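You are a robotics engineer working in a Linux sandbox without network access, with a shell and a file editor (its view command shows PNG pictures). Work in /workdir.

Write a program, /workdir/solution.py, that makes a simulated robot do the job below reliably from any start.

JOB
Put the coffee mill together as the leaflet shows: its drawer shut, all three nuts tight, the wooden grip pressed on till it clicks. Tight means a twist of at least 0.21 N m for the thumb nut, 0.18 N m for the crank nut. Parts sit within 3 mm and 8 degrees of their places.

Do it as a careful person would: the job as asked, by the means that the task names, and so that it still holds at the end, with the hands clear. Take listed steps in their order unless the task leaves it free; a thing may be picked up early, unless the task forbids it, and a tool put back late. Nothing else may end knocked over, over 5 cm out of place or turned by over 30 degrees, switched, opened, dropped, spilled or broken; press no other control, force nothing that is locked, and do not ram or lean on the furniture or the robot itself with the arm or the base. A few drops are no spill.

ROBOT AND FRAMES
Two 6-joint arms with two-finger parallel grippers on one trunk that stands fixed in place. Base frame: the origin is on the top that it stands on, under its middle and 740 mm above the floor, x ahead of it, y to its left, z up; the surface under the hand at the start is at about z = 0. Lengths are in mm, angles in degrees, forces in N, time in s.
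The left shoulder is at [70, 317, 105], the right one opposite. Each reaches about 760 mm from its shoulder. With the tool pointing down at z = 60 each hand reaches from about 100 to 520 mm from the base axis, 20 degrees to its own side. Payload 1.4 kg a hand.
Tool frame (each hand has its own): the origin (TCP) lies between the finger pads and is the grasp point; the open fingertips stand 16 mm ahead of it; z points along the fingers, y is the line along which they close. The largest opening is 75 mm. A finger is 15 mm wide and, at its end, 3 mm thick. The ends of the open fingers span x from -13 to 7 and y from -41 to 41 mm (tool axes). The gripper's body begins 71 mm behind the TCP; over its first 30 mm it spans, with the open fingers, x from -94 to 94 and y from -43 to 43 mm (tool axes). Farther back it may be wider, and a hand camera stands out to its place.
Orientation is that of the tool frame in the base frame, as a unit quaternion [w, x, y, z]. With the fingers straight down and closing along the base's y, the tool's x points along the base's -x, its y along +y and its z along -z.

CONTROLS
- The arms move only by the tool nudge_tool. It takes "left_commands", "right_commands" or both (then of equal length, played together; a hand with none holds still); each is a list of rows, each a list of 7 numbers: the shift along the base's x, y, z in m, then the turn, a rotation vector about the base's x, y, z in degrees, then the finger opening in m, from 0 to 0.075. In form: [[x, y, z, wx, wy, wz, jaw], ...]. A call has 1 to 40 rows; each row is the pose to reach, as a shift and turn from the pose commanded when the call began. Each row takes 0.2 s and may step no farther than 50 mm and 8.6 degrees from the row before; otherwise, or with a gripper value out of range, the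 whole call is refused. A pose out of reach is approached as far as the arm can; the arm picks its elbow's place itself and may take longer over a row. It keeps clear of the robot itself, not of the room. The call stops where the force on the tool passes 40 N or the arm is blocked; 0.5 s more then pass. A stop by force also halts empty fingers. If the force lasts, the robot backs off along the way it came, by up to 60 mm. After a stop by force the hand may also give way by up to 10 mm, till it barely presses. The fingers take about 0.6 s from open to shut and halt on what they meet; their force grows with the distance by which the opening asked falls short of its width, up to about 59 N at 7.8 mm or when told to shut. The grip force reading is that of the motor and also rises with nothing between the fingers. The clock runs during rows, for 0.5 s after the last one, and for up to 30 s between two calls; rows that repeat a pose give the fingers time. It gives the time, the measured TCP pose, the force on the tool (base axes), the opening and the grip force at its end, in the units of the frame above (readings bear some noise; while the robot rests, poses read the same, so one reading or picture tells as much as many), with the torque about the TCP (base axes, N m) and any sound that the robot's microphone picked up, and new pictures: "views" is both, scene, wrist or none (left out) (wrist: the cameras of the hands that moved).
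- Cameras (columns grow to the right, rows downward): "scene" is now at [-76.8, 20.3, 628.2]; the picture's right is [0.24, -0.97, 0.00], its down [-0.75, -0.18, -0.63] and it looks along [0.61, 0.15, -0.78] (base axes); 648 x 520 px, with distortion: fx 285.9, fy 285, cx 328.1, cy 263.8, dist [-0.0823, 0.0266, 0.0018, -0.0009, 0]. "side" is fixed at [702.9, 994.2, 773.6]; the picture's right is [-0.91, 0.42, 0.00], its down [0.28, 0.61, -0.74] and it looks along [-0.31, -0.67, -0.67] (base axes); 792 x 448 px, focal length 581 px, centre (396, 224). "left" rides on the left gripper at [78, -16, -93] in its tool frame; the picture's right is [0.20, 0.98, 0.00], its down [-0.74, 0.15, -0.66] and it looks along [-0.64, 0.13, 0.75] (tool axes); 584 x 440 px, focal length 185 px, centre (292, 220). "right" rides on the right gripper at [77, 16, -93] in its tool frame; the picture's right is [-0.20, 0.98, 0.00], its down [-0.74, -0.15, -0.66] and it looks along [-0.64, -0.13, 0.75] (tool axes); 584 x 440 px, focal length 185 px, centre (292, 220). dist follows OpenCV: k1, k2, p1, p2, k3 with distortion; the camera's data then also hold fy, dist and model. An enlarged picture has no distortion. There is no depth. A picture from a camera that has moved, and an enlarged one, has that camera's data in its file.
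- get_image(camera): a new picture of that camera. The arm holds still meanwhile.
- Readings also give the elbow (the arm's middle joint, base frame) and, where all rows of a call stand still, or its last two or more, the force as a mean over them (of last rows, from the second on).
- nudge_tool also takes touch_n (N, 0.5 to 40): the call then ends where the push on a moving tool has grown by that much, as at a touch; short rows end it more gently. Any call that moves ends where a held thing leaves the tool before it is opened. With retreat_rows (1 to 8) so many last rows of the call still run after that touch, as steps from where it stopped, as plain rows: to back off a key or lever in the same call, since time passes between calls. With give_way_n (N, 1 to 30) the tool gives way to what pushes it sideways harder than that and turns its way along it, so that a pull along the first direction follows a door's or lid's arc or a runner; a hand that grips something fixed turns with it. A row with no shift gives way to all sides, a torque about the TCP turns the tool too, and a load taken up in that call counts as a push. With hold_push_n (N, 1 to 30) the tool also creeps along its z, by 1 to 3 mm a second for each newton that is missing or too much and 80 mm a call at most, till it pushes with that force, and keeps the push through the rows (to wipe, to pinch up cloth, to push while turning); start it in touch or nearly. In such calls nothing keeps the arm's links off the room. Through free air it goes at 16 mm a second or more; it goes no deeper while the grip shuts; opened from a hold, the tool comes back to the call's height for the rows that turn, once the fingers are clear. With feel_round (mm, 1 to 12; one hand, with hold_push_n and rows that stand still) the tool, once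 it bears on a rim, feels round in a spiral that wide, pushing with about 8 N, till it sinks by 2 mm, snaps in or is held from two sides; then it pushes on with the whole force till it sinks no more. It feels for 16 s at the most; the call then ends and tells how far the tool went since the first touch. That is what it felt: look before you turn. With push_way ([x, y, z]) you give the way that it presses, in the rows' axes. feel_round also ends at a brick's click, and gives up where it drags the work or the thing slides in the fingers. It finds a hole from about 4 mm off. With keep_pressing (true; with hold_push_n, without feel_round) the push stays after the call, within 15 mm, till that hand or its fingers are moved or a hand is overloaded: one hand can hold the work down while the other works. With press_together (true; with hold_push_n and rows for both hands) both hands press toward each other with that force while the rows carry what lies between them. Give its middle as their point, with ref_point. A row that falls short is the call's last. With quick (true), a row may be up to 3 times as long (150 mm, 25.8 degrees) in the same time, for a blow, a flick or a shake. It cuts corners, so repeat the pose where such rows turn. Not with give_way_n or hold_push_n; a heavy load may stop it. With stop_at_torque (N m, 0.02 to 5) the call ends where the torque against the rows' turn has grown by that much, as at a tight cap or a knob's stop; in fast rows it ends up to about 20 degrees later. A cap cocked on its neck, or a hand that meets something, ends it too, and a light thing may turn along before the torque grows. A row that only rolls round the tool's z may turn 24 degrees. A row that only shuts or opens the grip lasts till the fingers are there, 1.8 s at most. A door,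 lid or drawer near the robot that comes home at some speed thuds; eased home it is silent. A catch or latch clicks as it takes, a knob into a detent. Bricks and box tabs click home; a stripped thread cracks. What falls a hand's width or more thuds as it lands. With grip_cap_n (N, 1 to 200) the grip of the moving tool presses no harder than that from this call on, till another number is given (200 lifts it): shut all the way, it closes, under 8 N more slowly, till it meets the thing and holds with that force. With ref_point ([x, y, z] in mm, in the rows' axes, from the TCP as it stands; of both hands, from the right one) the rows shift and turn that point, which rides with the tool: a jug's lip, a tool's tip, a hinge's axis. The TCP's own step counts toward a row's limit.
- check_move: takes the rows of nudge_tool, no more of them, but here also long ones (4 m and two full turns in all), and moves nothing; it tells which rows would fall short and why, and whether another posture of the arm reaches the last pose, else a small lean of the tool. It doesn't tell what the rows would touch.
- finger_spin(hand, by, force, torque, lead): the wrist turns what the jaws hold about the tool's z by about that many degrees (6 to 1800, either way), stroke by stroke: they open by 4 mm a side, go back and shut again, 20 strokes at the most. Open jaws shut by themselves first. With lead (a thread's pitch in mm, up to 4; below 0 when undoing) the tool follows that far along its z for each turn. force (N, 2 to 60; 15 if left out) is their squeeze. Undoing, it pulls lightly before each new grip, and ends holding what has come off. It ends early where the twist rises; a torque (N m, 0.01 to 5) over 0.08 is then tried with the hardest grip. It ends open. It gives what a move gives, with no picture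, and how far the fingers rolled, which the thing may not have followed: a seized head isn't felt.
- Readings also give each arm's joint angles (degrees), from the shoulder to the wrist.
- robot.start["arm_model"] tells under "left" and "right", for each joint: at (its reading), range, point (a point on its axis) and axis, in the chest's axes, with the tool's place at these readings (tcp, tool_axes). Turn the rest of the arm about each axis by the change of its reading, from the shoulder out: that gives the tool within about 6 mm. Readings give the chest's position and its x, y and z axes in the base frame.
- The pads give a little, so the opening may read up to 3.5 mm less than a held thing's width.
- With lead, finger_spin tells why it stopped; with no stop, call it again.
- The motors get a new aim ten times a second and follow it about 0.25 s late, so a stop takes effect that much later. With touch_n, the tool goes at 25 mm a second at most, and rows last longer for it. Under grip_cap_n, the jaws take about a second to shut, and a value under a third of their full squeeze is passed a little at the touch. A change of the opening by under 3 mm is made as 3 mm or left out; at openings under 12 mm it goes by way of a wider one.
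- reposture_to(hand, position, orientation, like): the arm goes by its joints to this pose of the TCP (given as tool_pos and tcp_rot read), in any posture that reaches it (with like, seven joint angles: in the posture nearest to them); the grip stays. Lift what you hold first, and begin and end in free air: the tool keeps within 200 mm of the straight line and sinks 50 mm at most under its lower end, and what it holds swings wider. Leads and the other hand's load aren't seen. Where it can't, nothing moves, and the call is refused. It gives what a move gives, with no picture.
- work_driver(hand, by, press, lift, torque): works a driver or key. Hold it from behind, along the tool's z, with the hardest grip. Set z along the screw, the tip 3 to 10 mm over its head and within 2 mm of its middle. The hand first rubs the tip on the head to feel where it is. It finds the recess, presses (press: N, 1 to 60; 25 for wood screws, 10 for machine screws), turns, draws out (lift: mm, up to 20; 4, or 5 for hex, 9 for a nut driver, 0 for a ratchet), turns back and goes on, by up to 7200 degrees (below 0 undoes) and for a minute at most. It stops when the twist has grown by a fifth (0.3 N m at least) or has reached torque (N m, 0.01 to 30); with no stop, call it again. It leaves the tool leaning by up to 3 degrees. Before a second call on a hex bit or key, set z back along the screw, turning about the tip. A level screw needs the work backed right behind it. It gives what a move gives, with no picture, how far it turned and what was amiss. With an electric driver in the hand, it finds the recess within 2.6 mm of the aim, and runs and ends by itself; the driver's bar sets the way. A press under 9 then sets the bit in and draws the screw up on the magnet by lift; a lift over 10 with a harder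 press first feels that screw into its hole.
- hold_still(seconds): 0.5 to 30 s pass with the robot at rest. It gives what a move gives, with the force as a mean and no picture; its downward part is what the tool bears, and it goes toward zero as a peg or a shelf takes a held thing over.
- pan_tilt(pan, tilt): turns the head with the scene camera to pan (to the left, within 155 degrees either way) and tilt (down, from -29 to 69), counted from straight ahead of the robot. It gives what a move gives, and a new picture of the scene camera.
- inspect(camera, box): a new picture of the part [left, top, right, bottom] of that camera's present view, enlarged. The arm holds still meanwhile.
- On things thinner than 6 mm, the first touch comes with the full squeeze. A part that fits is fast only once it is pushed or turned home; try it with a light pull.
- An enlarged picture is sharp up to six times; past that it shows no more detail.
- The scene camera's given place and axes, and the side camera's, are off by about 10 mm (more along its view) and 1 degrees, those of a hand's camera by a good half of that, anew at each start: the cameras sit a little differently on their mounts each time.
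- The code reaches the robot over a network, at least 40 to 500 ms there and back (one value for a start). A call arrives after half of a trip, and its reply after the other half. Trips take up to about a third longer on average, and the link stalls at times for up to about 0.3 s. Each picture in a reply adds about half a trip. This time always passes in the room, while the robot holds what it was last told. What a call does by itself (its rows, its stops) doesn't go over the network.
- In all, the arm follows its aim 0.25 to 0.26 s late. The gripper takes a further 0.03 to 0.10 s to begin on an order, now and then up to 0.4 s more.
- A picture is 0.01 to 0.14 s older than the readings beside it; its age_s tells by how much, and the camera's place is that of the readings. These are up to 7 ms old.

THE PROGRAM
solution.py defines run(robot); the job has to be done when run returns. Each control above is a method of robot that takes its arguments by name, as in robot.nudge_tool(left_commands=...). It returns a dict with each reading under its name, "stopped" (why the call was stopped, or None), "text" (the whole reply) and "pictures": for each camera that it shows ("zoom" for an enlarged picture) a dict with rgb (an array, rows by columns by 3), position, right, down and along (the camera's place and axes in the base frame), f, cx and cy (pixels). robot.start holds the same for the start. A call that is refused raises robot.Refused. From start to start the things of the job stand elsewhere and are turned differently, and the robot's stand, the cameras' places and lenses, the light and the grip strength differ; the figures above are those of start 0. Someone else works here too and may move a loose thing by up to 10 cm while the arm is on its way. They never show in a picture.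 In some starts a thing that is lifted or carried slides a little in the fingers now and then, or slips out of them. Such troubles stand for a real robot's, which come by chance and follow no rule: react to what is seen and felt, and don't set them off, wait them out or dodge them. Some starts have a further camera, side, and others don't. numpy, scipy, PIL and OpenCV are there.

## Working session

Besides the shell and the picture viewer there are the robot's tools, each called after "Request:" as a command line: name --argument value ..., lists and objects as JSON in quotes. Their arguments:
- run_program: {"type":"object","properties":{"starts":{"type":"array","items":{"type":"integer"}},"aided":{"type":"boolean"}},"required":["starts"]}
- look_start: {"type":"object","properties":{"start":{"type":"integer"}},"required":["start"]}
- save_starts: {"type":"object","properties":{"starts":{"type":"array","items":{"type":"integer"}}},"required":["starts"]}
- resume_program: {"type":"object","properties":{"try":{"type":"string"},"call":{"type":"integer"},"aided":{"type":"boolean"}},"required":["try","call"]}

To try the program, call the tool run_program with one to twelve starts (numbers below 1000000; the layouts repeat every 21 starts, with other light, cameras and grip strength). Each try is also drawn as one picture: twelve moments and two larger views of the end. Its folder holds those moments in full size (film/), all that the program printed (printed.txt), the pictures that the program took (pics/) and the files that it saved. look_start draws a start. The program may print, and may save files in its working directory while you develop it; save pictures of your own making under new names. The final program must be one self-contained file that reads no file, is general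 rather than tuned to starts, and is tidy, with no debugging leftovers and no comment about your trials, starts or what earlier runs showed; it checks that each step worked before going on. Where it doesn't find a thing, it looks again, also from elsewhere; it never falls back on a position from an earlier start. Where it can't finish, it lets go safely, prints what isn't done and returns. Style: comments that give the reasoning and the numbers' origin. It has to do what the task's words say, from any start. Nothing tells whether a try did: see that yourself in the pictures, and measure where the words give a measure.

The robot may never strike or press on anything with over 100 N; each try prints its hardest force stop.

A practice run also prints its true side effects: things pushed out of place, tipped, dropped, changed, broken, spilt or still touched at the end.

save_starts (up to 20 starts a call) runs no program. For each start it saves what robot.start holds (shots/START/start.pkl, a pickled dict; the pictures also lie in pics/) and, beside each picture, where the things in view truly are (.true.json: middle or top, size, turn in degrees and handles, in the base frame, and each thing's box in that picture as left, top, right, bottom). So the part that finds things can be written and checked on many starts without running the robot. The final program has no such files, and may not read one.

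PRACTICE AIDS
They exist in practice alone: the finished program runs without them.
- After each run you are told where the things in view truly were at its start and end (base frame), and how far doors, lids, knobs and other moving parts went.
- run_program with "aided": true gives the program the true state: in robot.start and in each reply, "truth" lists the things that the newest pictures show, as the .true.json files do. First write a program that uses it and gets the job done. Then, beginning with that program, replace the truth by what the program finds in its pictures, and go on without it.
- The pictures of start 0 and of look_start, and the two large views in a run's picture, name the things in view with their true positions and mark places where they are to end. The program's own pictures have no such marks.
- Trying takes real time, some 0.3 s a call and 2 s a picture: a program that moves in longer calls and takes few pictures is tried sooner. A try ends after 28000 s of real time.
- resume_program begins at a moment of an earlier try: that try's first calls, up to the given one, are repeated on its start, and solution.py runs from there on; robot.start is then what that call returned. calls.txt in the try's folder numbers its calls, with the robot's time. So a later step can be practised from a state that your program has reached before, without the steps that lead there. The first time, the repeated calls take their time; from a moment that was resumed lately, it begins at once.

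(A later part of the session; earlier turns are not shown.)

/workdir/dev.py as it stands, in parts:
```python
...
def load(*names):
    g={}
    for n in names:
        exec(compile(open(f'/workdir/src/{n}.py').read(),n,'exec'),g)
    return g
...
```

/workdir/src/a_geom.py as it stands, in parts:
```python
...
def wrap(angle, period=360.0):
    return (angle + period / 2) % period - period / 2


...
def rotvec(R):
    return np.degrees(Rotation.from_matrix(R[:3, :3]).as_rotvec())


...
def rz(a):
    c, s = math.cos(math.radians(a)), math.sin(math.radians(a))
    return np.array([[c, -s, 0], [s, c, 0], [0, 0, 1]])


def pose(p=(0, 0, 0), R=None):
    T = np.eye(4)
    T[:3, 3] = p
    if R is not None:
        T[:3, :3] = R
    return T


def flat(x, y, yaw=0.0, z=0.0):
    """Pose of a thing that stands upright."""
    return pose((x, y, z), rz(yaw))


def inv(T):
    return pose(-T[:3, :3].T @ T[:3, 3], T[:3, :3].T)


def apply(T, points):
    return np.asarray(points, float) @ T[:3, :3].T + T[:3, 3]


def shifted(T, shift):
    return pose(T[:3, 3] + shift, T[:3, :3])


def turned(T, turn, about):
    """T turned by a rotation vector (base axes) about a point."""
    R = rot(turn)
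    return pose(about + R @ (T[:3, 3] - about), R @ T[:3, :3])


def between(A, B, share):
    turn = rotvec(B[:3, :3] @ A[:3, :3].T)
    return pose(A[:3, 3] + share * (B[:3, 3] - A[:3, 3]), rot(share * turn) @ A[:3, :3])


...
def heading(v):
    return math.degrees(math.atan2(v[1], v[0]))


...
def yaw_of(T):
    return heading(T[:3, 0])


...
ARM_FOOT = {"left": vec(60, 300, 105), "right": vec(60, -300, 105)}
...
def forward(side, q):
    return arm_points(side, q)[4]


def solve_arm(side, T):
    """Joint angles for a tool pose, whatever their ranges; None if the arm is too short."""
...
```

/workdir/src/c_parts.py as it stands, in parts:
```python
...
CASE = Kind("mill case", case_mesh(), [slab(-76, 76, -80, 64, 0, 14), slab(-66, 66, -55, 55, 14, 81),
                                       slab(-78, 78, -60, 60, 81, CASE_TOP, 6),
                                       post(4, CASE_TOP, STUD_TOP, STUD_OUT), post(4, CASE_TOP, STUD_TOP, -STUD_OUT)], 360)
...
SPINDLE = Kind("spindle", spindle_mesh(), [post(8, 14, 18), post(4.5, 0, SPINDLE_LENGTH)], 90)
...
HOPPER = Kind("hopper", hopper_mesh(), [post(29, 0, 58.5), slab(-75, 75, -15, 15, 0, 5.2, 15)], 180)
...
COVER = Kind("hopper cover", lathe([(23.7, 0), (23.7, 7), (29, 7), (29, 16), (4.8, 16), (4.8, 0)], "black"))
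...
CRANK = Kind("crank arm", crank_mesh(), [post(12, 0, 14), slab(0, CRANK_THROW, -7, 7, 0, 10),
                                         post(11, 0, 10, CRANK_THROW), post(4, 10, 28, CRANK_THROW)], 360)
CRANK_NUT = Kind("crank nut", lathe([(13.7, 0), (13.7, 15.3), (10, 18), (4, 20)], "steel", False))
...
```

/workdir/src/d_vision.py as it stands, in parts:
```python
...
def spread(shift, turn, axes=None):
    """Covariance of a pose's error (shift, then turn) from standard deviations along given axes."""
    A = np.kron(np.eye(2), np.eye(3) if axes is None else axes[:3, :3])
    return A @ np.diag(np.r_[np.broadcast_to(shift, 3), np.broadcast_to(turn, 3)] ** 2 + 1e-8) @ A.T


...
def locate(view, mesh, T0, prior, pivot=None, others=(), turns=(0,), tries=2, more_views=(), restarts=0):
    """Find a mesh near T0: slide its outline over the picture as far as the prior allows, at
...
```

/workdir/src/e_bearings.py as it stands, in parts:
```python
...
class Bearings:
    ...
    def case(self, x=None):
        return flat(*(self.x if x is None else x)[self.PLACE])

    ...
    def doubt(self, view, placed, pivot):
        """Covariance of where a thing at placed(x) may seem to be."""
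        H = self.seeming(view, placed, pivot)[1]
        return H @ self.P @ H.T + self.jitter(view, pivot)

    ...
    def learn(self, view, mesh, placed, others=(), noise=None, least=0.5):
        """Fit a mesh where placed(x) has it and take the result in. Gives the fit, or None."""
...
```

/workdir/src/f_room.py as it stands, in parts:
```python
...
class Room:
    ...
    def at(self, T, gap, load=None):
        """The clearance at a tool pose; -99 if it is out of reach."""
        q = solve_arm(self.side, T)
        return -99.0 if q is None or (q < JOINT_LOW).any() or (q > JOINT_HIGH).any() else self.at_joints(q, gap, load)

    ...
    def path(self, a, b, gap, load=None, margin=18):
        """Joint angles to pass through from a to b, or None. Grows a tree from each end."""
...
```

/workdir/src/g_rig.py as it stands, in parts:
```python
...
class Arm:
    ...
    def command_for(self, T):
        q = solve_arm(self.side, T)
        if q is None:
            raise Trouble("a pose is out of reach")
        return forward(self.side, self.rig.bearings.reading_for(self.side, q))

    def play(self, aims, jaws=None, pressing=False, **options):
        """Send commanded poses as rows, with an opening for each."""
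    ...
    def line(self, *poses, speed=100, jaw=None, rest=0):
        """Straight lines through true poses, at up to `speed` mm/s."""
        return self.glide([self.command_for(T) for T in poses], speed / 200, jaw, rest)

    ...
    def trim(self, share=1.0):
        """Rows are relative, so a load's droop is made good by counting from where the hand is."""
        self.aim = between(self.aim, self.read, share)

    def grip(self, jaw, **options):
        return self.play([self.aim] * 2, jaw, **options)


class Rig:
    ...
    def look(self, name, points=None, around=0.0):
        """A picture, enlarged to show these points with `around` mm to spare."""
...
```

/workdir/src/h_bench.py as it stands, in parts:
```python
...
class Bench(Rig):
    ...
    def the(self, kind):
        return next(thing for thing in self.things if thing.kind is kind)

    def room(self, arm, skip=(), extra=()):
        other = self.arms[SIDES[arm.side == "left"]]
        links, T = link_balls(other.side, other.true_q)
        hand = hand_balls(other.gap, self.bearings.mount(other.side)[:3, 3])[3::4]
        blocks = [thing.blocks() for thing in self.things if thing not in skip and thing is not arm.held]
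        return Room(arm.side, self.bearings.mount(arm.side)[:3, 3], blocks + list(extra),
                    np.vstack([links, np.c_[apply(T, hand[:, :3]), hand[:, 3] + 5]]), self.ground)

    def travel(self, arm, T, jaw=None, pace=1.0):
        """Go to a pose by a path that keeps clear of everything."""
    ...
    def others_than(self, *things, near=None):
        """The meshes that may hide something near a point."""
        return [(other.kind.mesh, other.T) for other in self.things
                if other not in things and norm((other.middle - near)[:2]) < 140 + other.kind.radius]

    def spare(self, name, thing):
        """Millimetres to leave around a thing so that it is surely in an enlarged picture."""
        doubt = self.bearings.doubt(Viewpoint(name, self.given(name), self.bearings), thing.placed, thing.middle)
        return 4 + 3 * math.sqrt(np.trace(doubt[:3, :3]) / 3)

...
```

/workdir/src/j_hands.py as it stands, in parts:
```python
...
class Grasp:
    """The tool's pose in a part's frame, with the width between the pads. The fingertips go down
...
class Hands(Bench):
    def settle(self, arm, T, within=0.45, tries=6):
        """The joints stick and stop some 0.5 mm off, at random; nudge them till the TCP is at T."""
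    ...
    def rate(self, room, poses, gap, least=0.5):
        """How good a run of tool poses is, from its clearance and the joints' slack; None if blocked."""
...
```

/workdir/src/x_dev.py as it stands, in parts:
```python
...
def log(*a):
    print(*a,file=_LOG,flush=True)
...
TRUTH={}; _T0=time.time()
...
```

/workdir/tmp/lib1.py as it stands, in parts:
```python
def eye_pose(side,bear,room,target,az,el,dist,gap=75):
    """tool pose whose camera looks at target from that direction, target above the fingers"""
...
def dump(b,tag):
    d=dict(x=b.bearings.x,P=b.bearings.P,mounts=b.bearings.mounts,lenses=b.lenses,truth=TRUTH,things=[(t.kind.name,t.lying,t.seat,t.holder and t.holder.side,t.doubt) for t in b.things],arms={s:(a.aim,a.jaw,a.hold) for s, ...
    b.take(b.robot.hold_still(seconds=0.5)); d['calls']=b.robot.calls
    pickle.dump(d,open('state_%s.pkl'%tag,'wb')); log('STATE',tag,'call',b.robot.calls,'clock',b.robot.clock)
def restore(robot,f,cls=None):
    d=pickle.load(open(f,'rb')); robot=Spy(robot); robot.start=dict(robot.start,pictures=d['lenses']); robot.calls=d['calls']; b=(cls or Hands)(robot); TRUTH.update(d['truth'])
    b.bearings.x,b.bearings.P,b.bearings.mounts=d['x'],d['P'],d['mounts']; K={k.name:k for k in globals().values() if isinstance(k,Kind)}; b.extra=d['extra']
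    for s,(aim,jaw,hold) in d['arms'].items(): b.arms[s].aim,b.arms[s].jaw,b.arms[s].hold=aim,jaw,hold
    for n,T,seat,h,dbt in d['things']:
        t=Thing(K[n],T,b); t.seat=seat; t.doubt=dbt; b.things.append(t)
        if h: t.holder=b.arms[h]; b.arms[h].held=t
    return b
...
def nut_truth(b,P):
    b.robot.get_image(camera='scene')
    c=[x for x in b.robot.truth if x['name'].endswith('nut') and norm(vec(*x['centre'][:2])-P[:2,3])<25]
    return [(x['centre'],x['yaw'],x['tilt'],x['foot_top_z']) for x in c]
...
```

View /workdir/tmp/a.png

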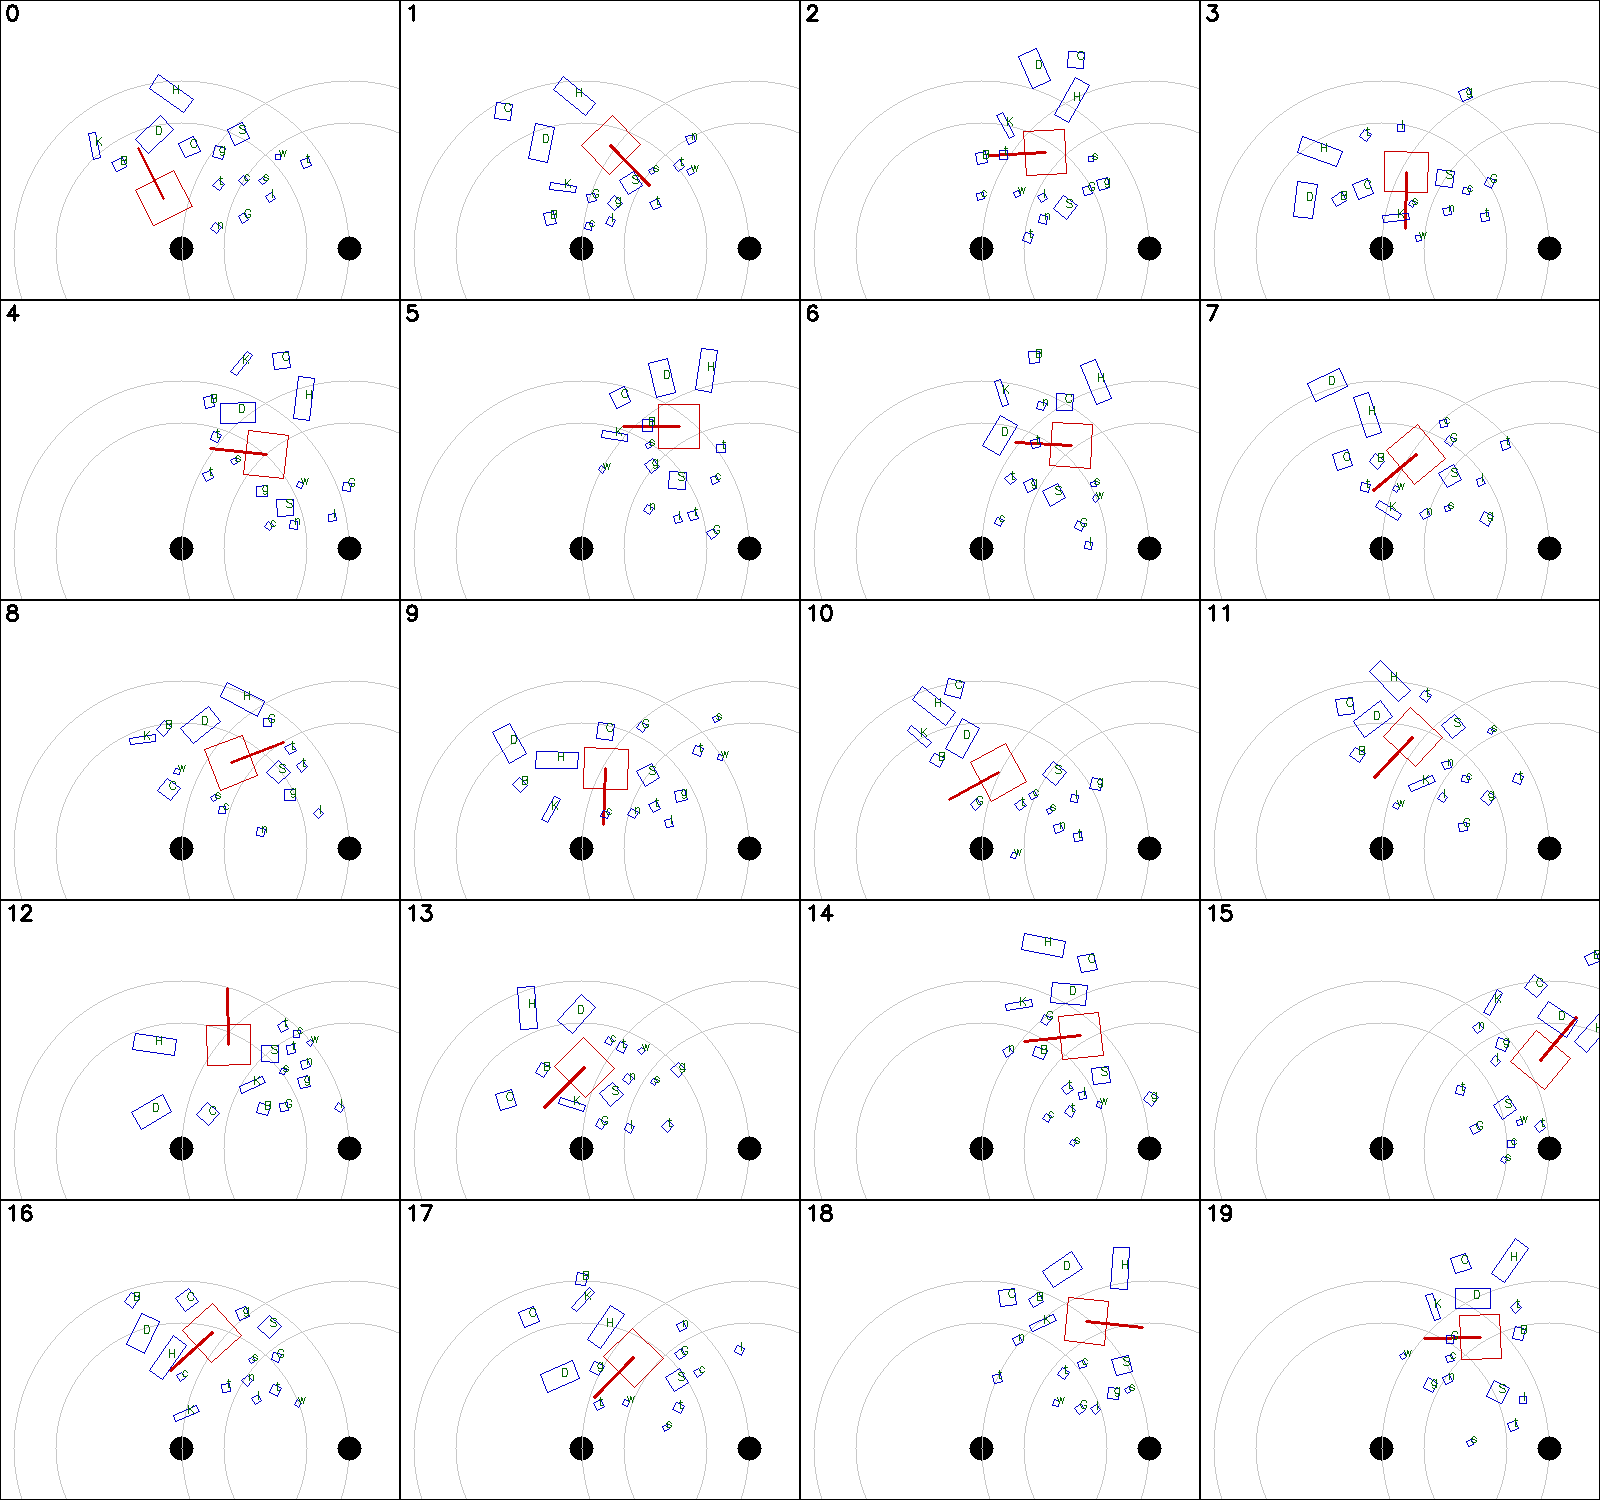

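```bash
cd /workdir; cat > tmp/e9.py <<'E'
def run(robot):
    b=restore(robot,'/workdir/runs/024_start13/state_tight.pkl'); a=b.arms['left']; h=b.arms['right']; B=b.bearings
    sp=b.the(SPINDLE); t=b.the(CRANK_NUT); cr=b.the(CRANK); P=B.case()@pose((0,0,196))
    T,c,span=b.extra['T'],b.extra['c'],b.extra['span']; w=26.8; z0=208; z=208
    def stroke(k,span,z,n=10,grip=3):
        Tk=shifted(T,(z-z0)*Z); arc=[a.command_for(turned(Tk,-s*Z,c)) for s in span*(0.5-0.5*np.cos(np.linspace(0,np.pi,n+1)))]
        back=[between(a.aim,arc[-1],1)]*2
        a.play(back+arc[-2::-1]+[arc[0]]*3+arc[1:],[w+9]*(n+3)+[w-grip]*(n+2),quick=True)
        lag=rotvec(a.aim@inv(a.read)); nt=nut_truth(b,P)
        log(k,'#%d'%b.robot.calls,'t %.0f'%b.robot.clock,'lag',a.aim[:3,3]-a.read[:3,3],lag,'M',b.robot.last['left_torque'],'gap',a.gap,b.robot.last['left_grasp_force'],nt,[(TRUTH[x]['yaw'],TRUTH[x]['tilt']) for x in ('crank arm','steel spindle')],'H',h.aim[:3,3]-h.read[:3,3],h.force)
        return lag,nt[0][0][2]
    for k in range(4):
        stroke(k,span,z)
        if -110<wrap(TRUTH['crank arm']['yaw'])<0: break
    cr.seat=flat(0,0,TRUTH['crank arm']['yaw']-yaw_of(B.case()),178)
    # calibrate helper on the case + hopper
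    mesh=CASE.mesh+HOPPER.mesh.at(b.the(HOPPER).seat)+COVER.mesh.at(b.the(COVER).seat)
    target=apply(B.case(),(0,0,100)); hd=heading(target-ARM_FOOT['right'])
    for az,el,dist in [(hd,35,400),(hd+20,30,360),(hd-25,35,380),(hd,45,330)]:
        E=eye_pose('right',B,b.room(h),target,az,el,dist)
        if E is None: log('no eye'); continue
        b.travel(h,E); v=b.look('right',apply(B.case(),mesh.points),b.spare('right',b.the(CASE)))
        f=B.learn(v,mesh,B.case,least=0.3); log('learn',f and (f.cover,f.count,f.strain,f.step))
    pin=cr.T@pose((70,0,0)); best=None; room=b.room(h,skip=[cr])
    for lean in (50,60,70,80,90):
        g=Grasp(8,13,10,lean)
        for f in range(0,360,10):
            G=pin@pose(R=rz(f))@g.tool; s=b.rate(room,[G,shifted(G,-30*G[:3,2])],30)
            if s is not None and (best is None or s>best[0]): best=(s,lean,f,G)
    log(best[:3]); G=best[3]
    b.travel(h,shifted(G,-35*G[:3,2]),36)
    v=b.look('right',apply(cr.T,CRANK.mesh.points),20)
    prior=B.doubt(v,cr.placed,cr.middle)+spread(1.5,(2,2,5))
    f=locate(v,CRANK.mesh,cr.T,prior,cr.middle,b.others_than(cr,near=cr.middle),tries=4,restarts=6); log('crank',f.cover,f.count,f.step)
    if f.cover>0.35: G=shifted(G,apply(f.T,(70,0,18))-apply(cr.T,(70,0,18)))
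    h.line(G,speed=40,rest=1); b.settle(h,G,1,2); b.look('right',apply(pin,(0,0,18)),40); h.grip(0); log('helper gap',h.gap,h.aim[:3,3]-h.read[:3,3],h.force); b.look('right',apply(pin,(0,0,18)),40)
    dump(b,'held')
    for k in range(30):
        lag,z=stroke(k,span,z,8)
        if lag[2]<-0.8 and z<203: break
    b.look('left',apply(P,(0,0,5)),30); b.extra['z']=z; dump(b,'snug')
    for k,g in enumerate((5,27)):
        Tk=shifted(T,(z-z0)*Z); A=turned(Tk,-10*Z,c)
        a.grip(w+9); a.line(turned(Tk,-span/2*Z,c),A,speed=200,rest=1); a.grip(w-g)
        for s in range(20,80,6):
            a.line(turned(Tk,-s*Z,c),rest=1); lag=rotvec(a.aim@inv(a.read))
            log(s,'lag',a.aim[:3,3]-a.read[:3,3],lag,'M',b.robot.last['left_torque'],a.gap,nut_truth(b,P),TRUTH['crank arm']['yaw'],TRUTH['mill case']['yaw'],'H',h.aim[:3,3]-h.read[:3,3],h.force)
            if lag[2]<-1.7: break
    a.grip(w+12); a.line(shifted(a.aimed,40*Z)); h.grip(36); h.line(shifted(h.aimed,-40*h.T[:3,2]))
    t.seat,t.holder,a.held=pose((0,0,191.6)),None,None; log(nut_truth(b,P),TRUTH['crank arm']); cr.seat=flat(0,0,TRUTH['crank arm']['yaw']-yaw_of(B.case()),178); dump(b,'nutdone')
E
./mk tmp/lib1.py tmp/e9.py
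```

```text
(no output)
```

Request:
resume_program --try "024_start13" --call 471 --aided true

```text
start 13: the program ran to its end; ended at 804 s after 103 calls; force stops 0; side effects: none; picture: runs/025_start13/film.png
truly, at the start (base frame, mm): mill case middle [348.0, 288.0, 55.0], turned -135.0 degrees; grounds drawer middle [540.0, 315.0, 22.0], turned -132.0 degrees; outer burr middle [339.0, 437.0, 11.0], turned -32.0 degrees; steel spindle middle [253.0, 190.0, 81.0], turned -139.0 degrees; thrust washer middle [408.0, 84.0, 4.0], turned -47.0 degrees; cone burr middle [442.0, 199.0, 11.0], turned 55.0 degrees; spindle sleeve middle [296.0, 40.0, 14.0], turned -130.0 degrees; red hopper middle [562.0, 491.0, 29.0], turned 4.0 degrees; hopper cover middle [232.0, 568.0, 8.0], turned 107.0 degrees; notched grind ring middle [340.0, -47.0, 6.0], turned 134.0 degrees; lock ring middle [131.0, 128.0, 4.0], turned 63.0 degrees; crank arm middle [217.0, 332.0, 14.0], turned -108.0 degrees; thumb nut middle [139.0, -9.0, 8.0], turned -131.0 degrees; thumb nut middle [419.0, 154.0, 8.0], turned 62.0 degrees; crank nut middle [306.0, 131.0, 10.0], turned -130.0 degrees; wooden crank grip middle [145.0, 230.0, 13.0], turned -35.0 degrees
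truly, at the end (base frame, mm): mill case middle [348.0, 289.0, 55.0], turned -135.0 degrees; grounds drawer middle [540.0, 315.0, 22.0], turned -132.0 degrees; red hopper middle [355.0, 283.0, 118.0], turned 45.0 degrees; hopper cover middle [354.0, 282.0, 150.0], turned 145.0 degrees; notched grind ring middle [354.0, 281.0, 164.0], turned -83.0 degrees; lock ring middle [354.0, 281.0, 174.0], turned -82.0 degrees; crank arm middle [361.0, 247.0, 191.0], turned -80.0 degrees; thumb nut middle [139.0, -9.0, 8.0], turned -131.0 degrees; thumb nut middle [419.0, 154.0, 8.0], turned 62.0 degrees; crank nut middle [354.0, 281.0, 202.0], turned -121.0 degrees; wooden crank grip middle [144.0, 227.0, 13.0], turned -103.0 degrees; spindle block middle [253.0, 190.0, 13.0], turned -139.0 degrees; mill leaflet middle [694.0, 153.0, 133.0], turned -144.0 degrees
```

```bash
cd /workdir; cat runs/025_start13/log.txt | cut -c1-260; ls runs/025_start13; tail -2 runs/025_start13/replies.txt | cut -c1-200
```

```text
0 #473 t 621 lag [-0.99 -0.9  -0.46] [ 0.54 -0.08 -0.33] M [0.07, 0.04, 0.04] gap 26.8 21.4 [([355.0, 282.0, 208.0], -12.0, 1, [197.0, 218.0])] [(3.0, 4), (-171.0, 1)] H [-0.38  0.46  0.67] [-0.6 -0.1  0.4]
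1 #475 t 628 lag [-0.09  0.9  -0.46] [ 0.72  0.17 -0.41] M [0.05, 0.04, 0.08] gap 27.0 21.3 [([354.0, 281.0, 208.0], -122.0, 1, [197.0, 218.0])] [(-77.0, 4), (-171.0, 1)] H [-0.38  0.46  0.67] [ 0.2 -0.2 -0.7]
learn (0.6060695311640019, 362, 0.49217764091937677, array([ 0.51,  0.36, -0.48,  0.14,  0.27,  0.13]))
learn (0.5012057656471403, 394, 3.7672517659695632, array([-3.91,  0.69, -2.49, -0.38,  0.18,  0.31]))
no eye
no eye
(np.float64(19.820774131040036), 90, 140)
crank 0.7134989886100844 461 [0.08 5.62 1.2  3.67 2.28 1.78]
helper gap 6.5 [-0.39  0.7  -1.13] [-1.9 -2.5 -0.2]
STATE held call 486 clock 646.0
0 #488 t 651 lag [-0.4  -0.63  0.05] [ 0.54 -0.02 -0.4 ] M [0.03, -0.04, 0.05] gap 27.0 21.1 [([354.0, 282.0, 207.0], 130.0, 0, [197.0, 217.0])] [(-75.0, 5), (14.0, 0)] H [ 0.01  0.2  -1.23] [-0.9 -1.1 -0.2]
1 #490 t 656 lag [-0.4  -0.73 -0.54] [ 0.27  0.06 -0.39] M [0.07, 0.01, 0.06] gap 26.5 19.7 [([354.0, 283.0, 207.0], 21.0, 0, [197.0, 217.0])] [(-76.0, 5), (14.0, 0)] H [ 0.41  0.1  -1.13] [-0.6 -0.9 -0.1]
2 #492 t 662 lag [-0.6  -1.13 -0.44] [ 0.35  0.07 -0.3 ] M [0.05, -0.03, 0.1] gap 27.0 25.9 [([355.0, 282.0, 207.0], -88.0, 0, [196.0, 217.0])] [(-76.0, 5), (14.0, 0)] H [ 0.11  0.3  -1.23] [-1.2 -1.9  0.3]
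3 #494 t 667 lag [-0.6  -0.53 -0.44] [-0.   -0.17 -0.44] M [-0.05, -0.05, 0.1] gap 26.8 20.5 [([355.0, 282.0, 206.0], 165.0, 0, [196.0, 216.0])] [(-76.0, 5), (14.0, 0)] H [ 0.21  0.2  -1.23] [-1.4 -0.6  0.5]
4 #496 t 672 lag [-0.9  -0.23 -0.64] [ 0.31  0.03 -0.62] M [0.06, 0.05, 0.06] gap 26.8 20.5 [([355.0, 282.0, 206.0], 56.0, 0, [196.0, 216.0])] [(-76.0, 5), (13.0, 0)] H [ 0.41  0.1  -1.23] [-0.7 -0.9  0. ]
5 #498 t 678 lag [-0.5  -0.93  0.16] [ 0.13 -0.21 -0.67] M [0.01, 0.02, 0.06] gap 27.3 26.7 [([355.0, 282.0, 206.0], -53.0, 0, [196.0, 216.0])] [(-76.0, 5), (13.0, 0)] H [ 0.21  0.2  -1.23] [ 0.2 -0.8  0.4]
6 #500 t 684 lag [-0.6  -0.43 -0.64] [ 0.37  0.07 -0.34] M [0.08, 0.05, 0.06] gap 26.8 17.9 [([355.0, 282.0, 205.0], -161.0, 0, [195.0, 216.0])] [(-76.0, 5), (13.0, 0)] H [ 0.21  0.2  -1.23] [-0.4 -0.2  0.3]
7 #502 t 689 lag [-0.5  -0.53  0.06] [ 0.15 -0.11 -0.53] M [0.01, 0.0, -0.01] gap 27.3 26.2 [([355.0, 282.0, 205.0], 90.0, 0, [195.0, 215.0])] [(-76.0, 5), (13.0, 0)] H [ 0.31  0.1  -1.23] [-0.3 -0.1  0. ]
8 #504 t 694 lag [-0.6  -0.33  0.36] [-0.02 -0.1  -0.65] M [0.04, -0.02, 0.05] gap 27.3 21.3 [([355.0, 282.0, 205.0], -18.0, 0, [195.0, 215.0])] [(-76.0, 5), (13.0, 0)] H [ 0.31  0.2  -1.33] [-0.6 -0.8  1.5]
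9 #506 t 700 lag [-0.5  -0.13 -0.14] [ 0.12 -0.26 -0.53] M [-0.09, 0.19, 0.08] gap 26.8 20.8 [([355.0, 282.0, 205.0], -128.0, 0, [194.0, 215.0])] [(-76.0, 5), (13.0, 0)] H [ 0.31  0.1  -1.43] [-0.2  0.1  0.4]
10 #508 t 705 lag [-0.2  -1.03  0.46] [ 0.05  0.02 -0.42] M [0.02, 0.03, 0.06] gap 27.3 26.0 [([354.0, 283.0, 204.0], 123.0, 0, [194.0, 214.0])] [(-76.0, 5), (13.0, 0)] H [ 0.31  0.1  -1.43] [-0.9 -0.2  0.3]
11 #510 t 710 lag [-0.2  -1.53 -0.73] [ 0.33 -0.04 -0.37] M [0.03, 0.02, 0.07] gap 26.8 19.8 [([355.0, 283.0, 204.0], 16.0, 0, [194.0, 214.0])] [(-76.0, 5), (13.0, 0)] H [ 0.21  0.1  -1.43] [-0.9  0.2  0.1]
12 #512 t 716 lag [-0.5  -0.63 -0.33] [-0.16 -0.16 -0.53] M [0.05, 0.01, 0.08] gap 27.0 21.0 [([355.0, 283.0, 204.0], -93.0, 0, [193.0, 214.0])] [(-76.0, 5), (13.0, 0)] H [ 0.31  0.1  -1.33] [-0.6 -0.1  0.6]
13 #514 t 721 lag [-0.5  -1.13  0.27] [ 0.03 -0.2  -0.4 ] M [0.11, -0.02, 0.07] gap 27.3 25.4 [([355.0, 283.0, 203.0], 158.0, 0, [193.0, 213.0])] [(-76.0, 4), (13.0, 0)] H [ 0.41  0.1  -1.33] [-0.7 -1.2  0.5]
14 #516 t 726 lag [-0.31 -0.93 -0.93] [ 0.2  -0.06 -0.56] M [0.14, 0.05, 0.08] gap 26.5 21.1 [([354.0, 283.0, 203.0], 49.0, 0, [193.0, 213.0])] [(-77.0, 4), (12.0, 0)] H [ 0.71 -0.1  -1.53] [ 0.3 -1.4  0.5]
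15 #518 t 732 lag [-0.41 -1.33 -0.53] [ 0.13 -0.22 -0.66] M [0.02, 0.04, 0.12] gap 27.3 19.9 [([354.0, 282.0, 203.0], -59.0, 0, [193.0, 213.0])] [(-77.0, 3), (12.0, 0)] H [ 0.51 -0.4  -1.93] [0.2 0.4 0.4]
16 #520 t 738 lag [ 0.39 -1.53 -0.03] [-0.26 -0.28 -0.52] M [0.07, -0.05, 0.05] gap 26.8 18.9 [([354.0, 283.0, 202.0], -161.0, 0, [192.0, 212.0])] [(-77.0, 2), (11.0, 0)] H [ 0.61 -0.5  -2.33] [-0.6 -1.2  1.5]
17 #522 t 743 lag [-0.51 -1.03 -0.83] [ 0.27  0.03 -0.34] M [0.08, -0.02, 0.12] gap 27.0 25.9 [([354.0, 283.0, 202.0], 89.0, 0, [192.0, 212.0])] [(-78.0, 1), (11.0, 0)] H [ 1.01 -0.3  -3.03] [-0.2 -0.6  1.5]
18 #524 t 748 lag [-0.01 -1.13  0.27] [ 0.09 -0.24 -0.9 ] M [-0.03, -0.01, 0.06] gap 27.0 25.5 [([354.0, 283.0, 202.0], -14.0, 0, [192.0, 212.0])] [(-78.0, 1), (10.0, 0)] H [ 1.01 -0.3  -3.33] [-0.6 -0.1  0.7]
STATE snug call 526 clock 750.0
20 lag [-0.21 -1.29 -0.57] [-0.78  0.38 -0.54] M [0.06, -0.03, 0.13] 27.3 [([354.0, 282.0, 202.0], -22.0, 0, [192.0, 212.0])] -77.0 -135.0 H [ 0.91 -0.3  -3.53] [0.5 0.1 1.5]
26 lag [ 0.08 -1.15 -0.56] [-0.59  0.15 -0.85] M [0.05, 0.01, 0.15] 27.3 [([354.0, 283.0, 202.0], -28.0, 0, [192.0, 212.0])] -77.0 -135.0 H [ 1.01 -0.3  -3.53] [-0.3 -0.9  2. ]
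32 lag [ 0.13 -1.45 -0.34] [-0.61  0.28 -0.71] M [0.05, 0.05, 0.12] 27.3 [([354.0, 283.0, 202.0], -34.0, 0, [192.0, 212.0])] -78.0 -135.0 H [ 1.01 -0.6  -3.53] [-0.5 -0.4  1.3]
38 lag [-0.14 -1.8  -0.22] [-0.52  0.31 -0.79] M [-0.01, 0.07, 0.13] 27.0 [([354.0, 283.0, 202.0], -40.0, 0, [192.0, 212.0])] -78.0 -135.0 H [ 1.01 -0.6  -3.53] [-0.1 -1.   0.6]
44 lag [-0.23 -2.01 -0.08] [-0.38  0.25 -0.77] M [0.05, -0.09, 0.08] 27.0 [([354.0, 283.0, 202.0], -45.0, 0, [192.0, 212.0])] -78.0 -135.0 H [ 1.11 -0.7  -3.63] [-0.6  0.2  2.3]
50 lag [-0.16 -1.58 -0.14] [-0.41  0.29 -1.  ] M [0.0, 0.08, 0.13] 27.0 [([354.0, 283.0, 202.0], -50.0, 0, [192.0, 212.0])] -78.0 -135.0 H [ 1.11 -0.7  -3.63] [-0.3 -1.1  1.4]
56 lag [ 0.17 -1.13 -0.2 ] [-0.25  0.28 -1.05] M [0.0, 0.1, 0.11] 27.0 [([354.0, 283.0, 202.0], -56.0, 0, [192.0, 212.0])] -78.0 -135.0 H [ 1.11 -0.7  -3.63] [ 0.2 -0.7  2.4]
62 lag [-0.33 -1.58 -0.15] [-0.14  0.09 -0.99] M [0.04, -0.09, 0.11] 27.0 [([354.0, 283.0, 202.0], -62.0, 0, [192.0, 212.0])] -78.0 -135.0 H [ 1.11 -0.7  -3.63] [-0.7 -0.5  0.3]
68 lag [-0.28 -1.53  0.01] [-0.06  0.25 -1.  ] M [0.0, 0.08, 0.14] 27.0 [([354.0, 283.0, 202.0], -68.0, 0, [192.0, 212.0])] -78.0 -135.0 H [ 1.21 -0.8  -3.73] [-1.3 -0.3  1. ]
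74 lag [-0.28 -1.62 -0.14] [ 0.03  0.12 -0.97] M [0.09, -0.05, 0.14] 27.0 [([355.0, 283.0, 202.0], -73.0, 0, [192.0, 212.0])] -79.0 -135.0 H [ 1.21 -0.8  -3.73] [-1.5 -0.8  1.9]
20 lag [ 0.49 -1.29 -0.47] [-0.72  0.35 -0.8 ] M [0.08, -0.05, 0.11] 27.0 [([354.0, 283.0, 202.0], -82.0, 0, [192.0, 212.0])] -78.0 -135.0 H [ 1.21 -0.8  -3.73] [-0.2 -0.3  2. ]
26 lag [ 0.28 -1.65 -0.26] [-0.75  0.36 -1.06] M [0.0, -0.05, 0.09] 27.0 [([355.0, 283.0, 202.0], -87.0, 0, [192.0, 212.0])] -79.0 -135.0 H [ 1.11 -0.8  -3.73] [-1.  -0.6  1.3]
32 lag [ 0.33 -1.55 -0.24] [-0.69  0.51 -1.24] M [0.02, 0.06, 0.13] 27.0 [([355.0, 283.0, 202.0], -93.0, 0, [192.0, 212.0])] -79.0 -135.0 H [ 1.21 -0.8  -3.73] [-0.7 -0.4  1. ]
38 lag [ 0.06 -1.3  -0.12] [-0.43  0.26 -1.31] M [-0.07, -0.13, 0.14] 27.0 [([355.0, 284.0, 202.0], -99.0, 0, [192.0, 212.0])] -79.0 -135.0 H [ 1.21 -0.8  -3.83] [-1.7 -1.9  1.3]
44 lag [-0.13 -1.91  0.02] [-0.26  0.08 -1.25] M [0.0, -0.02, 0.16] 27.0 [([355.0, 284.0, 202.0], -105.0, 1, [191.0, 212.0])] -79.0 -135.0 H [ 1.31 -0.8  -3.83] [-1.5 -0.7  1.2]
50 lag [-0.26 -1.58 -0.04] [-0.23  0.21 -1.05] M [-0.1, -0.22, 0.08] 27.0 [([356.0, 284.0, 202.0], -111.0, 1, [191.0, 212.0])] -80.0 -135.0 H [ 1.41 -0.9  -3.93] [-0.2 -1.   0.1]
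56 lag [-0.53 -1.63 -0.3 ] [-0.06  0.2  -1.64] M [-0.08, -0.03, 0.17] 27.0 [([356.0, 284.0, 202.0], -116.0, 1, [191.0, 212.0])] -80.0 -135.0 H [ 1.41 -0.9  -3.93] [-0.1 -1.   1.1]
62 lag [-0.73 -1.28 -0.15] [-0.07  0.2  -1.72] M [-0.17, -0.13, 0.17] 26.8 [([356.0, 284.0, 202.0], -121.0, 1, [191.0, 212.0])] -80.0 -135.0 H [ 1.41 -0.9  -3.93] [-1.5 -1.1  1.5]
[([354.0, 281.0, 202.0], -121.0, 1, [191.0, 212.0])] {'name': 'crank arm', 'centre': [361.0, 247.0, 191.0], 'size': [93.0, 24.0, 28.0], 'yaw': -80.0, 'tilt': 1, 'foot_top_z': [176.0, 206.0]}
STATE nutdone call 574 clock 803.5
calls.txt
film
film.png
log.txt
pics
printed.txt
replies.txt
solution.py
state_held.pkl
state_nutdone.pkl
state_snug.pkl
stiff.txt
v000.pkl
v001.pkl
v002.pkl
v003.pkl
v004.pkl
v005.pkl
#573 802.1 [991] get_image ['scene'] []
#574 803.5 [991] hold_still [0.5] []
```

View /workdir/runs/025_start13/film.png

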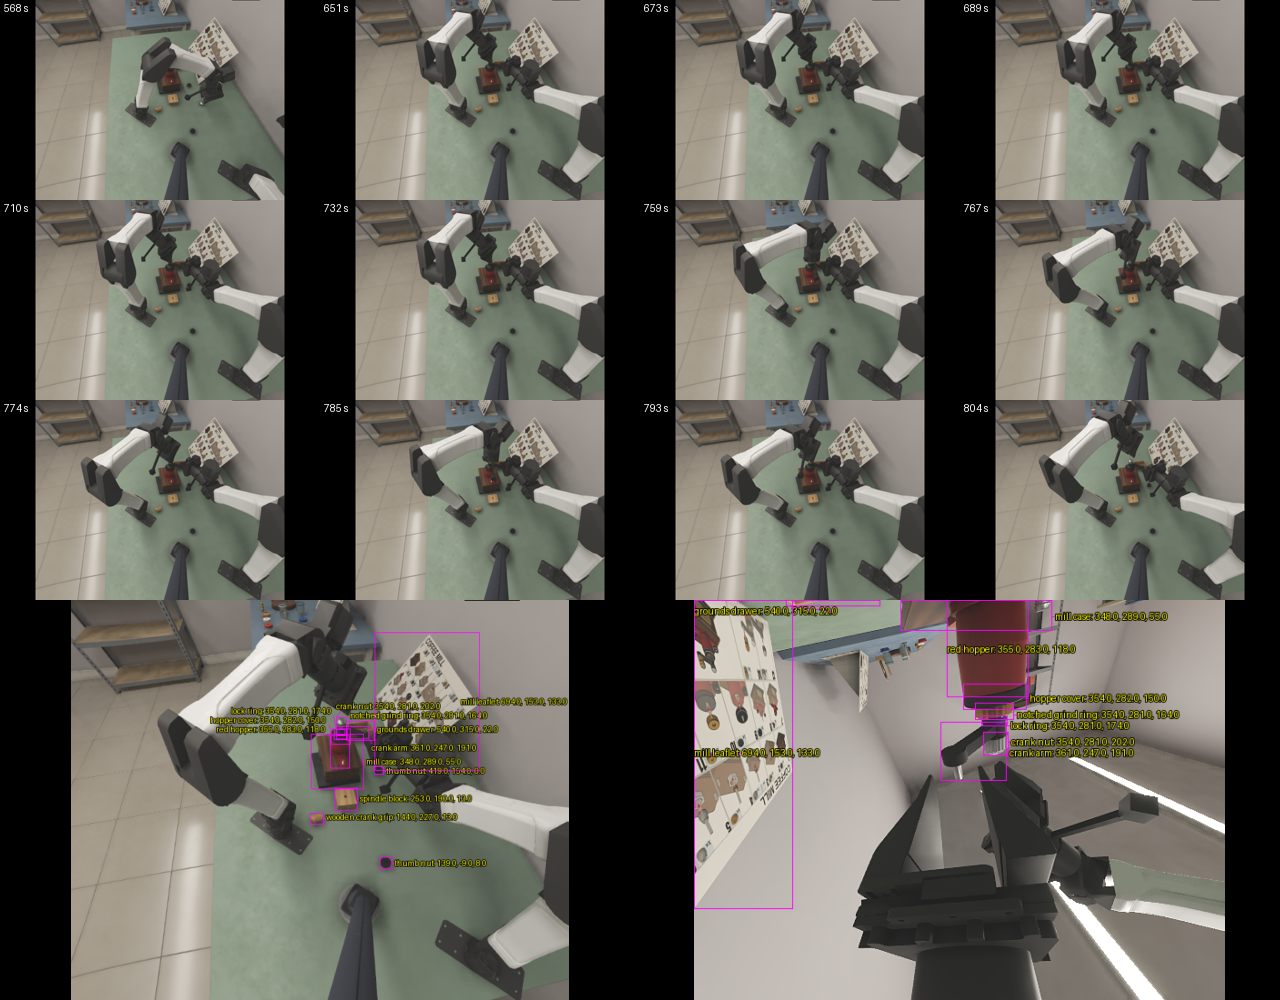

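```bash
cd /workdir; cat > tmp/e10.py <<'E'
def run(robot):
    b=restore(robot,'/workdir/runs/025_start13/state_snug.pkl'); a=b.arms['left']; h=b.arms['right']; B=b.bearings
    t=b.the(CRANK_NUT); cr=b.the(CRANK); P=B.case()@pose((0,0,196))
    T,c,span=b.extra['T'],b.extra['c'],b.extra['span']; w=26.8; z0=208; z=b.extra['z']
    h.trim(); h.line(shifted(h.aimed,1.5*Z)); last=None
    for k,g in enumerate((27,27,27,27)):
        Tk=shifted(T,(z-z0)*Z); A=turned(Tk,-10*Z,c)
        a.grip(w+9); a.line(turned(Tk,-span/2*Z,c),A,speed=200,rest=1); a.grip(w-g); stuck=0
        for s in range(20,101,10):
            a.line(turned(Tk,-s*Z,c),rest=3); lag=rotvec(a.aim@inv(a.read)); M=b.robot.last['left_torque']; nt=nut_truth(b,P)
            log(s,'lag',a.aim[:3,3]-a.read[:3,3],lag,'dq',solve_arm('left',a.aim)-a.q,'F',a.force,'M',M,nt[0][1],nt[0][3],TRUTH['crank arm']['yaw'],'H',h.aim[:3,3]-h.read[:3,3],h.force)
            stuck+=last is not None and abs(wrap(nt[0][1]-last))<3; last=nt[0][1]
            if stuck>=3: break
        if stuck>=3: break
    a.grip(w+12); a.line(shifted(a.aimed,40*Z)); h.grip(36); h.line(shifted(h.aimed,-40*h.T[:3,2]))
    t.seat,t.holder,a.held=pose((0,0,191.6)),None,None; log(nut_truth(b,P),TRUTH['crank arm']); cr.seat=flat(0,0,TRUTH['crank arm']['yaw']-yaw_of(B.case()),178); dump(b,'nutdone')
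E
./mk tmp/lib1.py tmp/e10.py; cat > tmp/k2.py <<'E'
from dev import *
g=load('a_geom'); globals().update(g)
D=np.vstack([np.loadtxt(f).reshape(-1,19) for f in glob.glob('runs/*/stiff.txt') if os.path.getsize(f)])
def jac(q):
    T=forward('left',q); J=np.zeros((6,6))
    for k in range(6):
        d=np.zeros(6); d[k]=0.01; U=forward('left',q+d); J[:3,k]=(U[:3,3]-T[:3,3])/1000/np.radians(0.01); J[3:,k]=rotvec(U@inv(T))/0.01
    return J
tau=np.array([jac(r[1:7]).T@r[13:19] for r in D]); dq=D[:,7:13]; ok=np.abs(dq).max(1)<20
for k in range(6):
    A=np.c_[dq[ok,k],np.ones(ok.sum())]; s=np.linalg.lstsq(A,tau[ok,k],rcond=None)[0]; print(k,'Nm/rad',s[0]*57.3,'off',s[1],'res',np.std(tau[ok,k]-A@s),'dq sd',dq[ok,k].std(),np.abs(dq[ok,k]).max())
print(len(D))
E
./py tmp/k2.py
```

```text
0 Nm/rad 13.202302633640759 off -0.046877966201572224 res 0.24510890399023758 dq sd 0.23434745986024688 1.243
1 Nm/rad -12.79088593731043 off -0.1335709554410062 res 0.4721081956581933 dq sd 0.23464906722277348 0.861
2 Nm/rad -23.960808597716294 off -0.12334067303810832 res 0.8841571266443564 dq sd 0.33177319199766764 1.302
3 Nm/rad 1.375962928419243 off -0.06785789537746525 res 0.5452114268671838 dq sd 0.4585694266905054 1.293
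4 Nm/rad -3.539975660853939 off 0.02114837000666615 res 0.118953707573839 dq sd 0.41393859243469355 1.685
5 Nm/rad -6.78452132424653 off -0.017897312438624746 res 0.06145454562508414 dq sd 0.3517344414215268 1.477
209
```

Request:
resume_program --try "025_start13" --call 526 --aided true

```text
start 13: the program ran to its end; ended at 842 s after 68 calls; force stops 0; side effects: none; picture: runs/026_start13/film.png
truly, at the start (base frame, mm): mill case middle [348.0, 288.0, 55.0], turned -135.0 degrees; grounds drawer middle [540.0, 315.0, 22.0], turned -132.0 degrees; outer burr middle [339.0, 437.0, 11.0], turned -32.0 degrees; steel spindle middle [253.0, 190.0, 81.0], turned -139.0 degrees; thrust washer middle [408.0, 84.0, 4.0], turned -47.0 degrees; cone burr middle [442.0, 199.0, 11.0], turned 55.0 degrees; spindle sleeve middle [296.0, 40.0, 14.0], turned -130.0 degrees; red hopper middle [562.0, 491.0, 29.0], turned 4.0 degrees; hopper cover middle [232.0, 568.0, 8.0], turned 107.0 degrees; notched grind ring middle [340.0, -47.0, 6.0], turned 134.0 degrees; lock ring middle [131.0, 128.0, 4.0], turned 63.0 degrees; crank arm middle [217.0, 332.0, 14.0], turned -108.0 degrees; thumb nut middle [139.0, -9.0, 8.0], turned -131.0 degrees; thumb nut middle [419.0, 154.0, 8.0], turned 62.0 degrees; crank nut middle [306.0, 131.0, 10.0], turned -130.0 degrees; wooden crank grip middle [145.0, 230.0, 13.0], turned -35.0 degrees
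truly, at the end (base frame, mm): mill case middle [348.0, 289.0, 55.0], turned -135.0 degrees; grounds drawer middle [540.0, 315.0, 22.0], turned -132.0 degrees; steel spindle middle [354.0, 282.0, 136.0], turned 4.0 degrees; red hopper middle [354.0, 283.0, 118.0], turned 44.0 degrees; hopper cover middle [354.0, 282.0, 150.0], turned 141.0 degrees; notched grind ring middle [354.0, 282.0, 164.0], turned -86.0 degrees; lock ring middle [354.0, 281.0, 174.0], turned -85.0 degrees; crank arm middle [359.0, 247.0, 191.0], turned -82.0 degrees; thumb nut middle [139.0, -9.0, 8.0], turned -131.0 degrees; thumb nut middle [419.0, 154.0, 8.0], turned 62.0 degrees; crank nut middle [355.0, 281.0, 202.0], turned 136.0 degrees; wooden crank grip middle [144.0, 227.0, 13.0], turned -103.0 degrees; spindle block middle [253.0, 190.0, 13.0], turned -139.0 degrees; mill leaflet middle [694.0, 153.0, 133.0], turned -144.0 degrees
```

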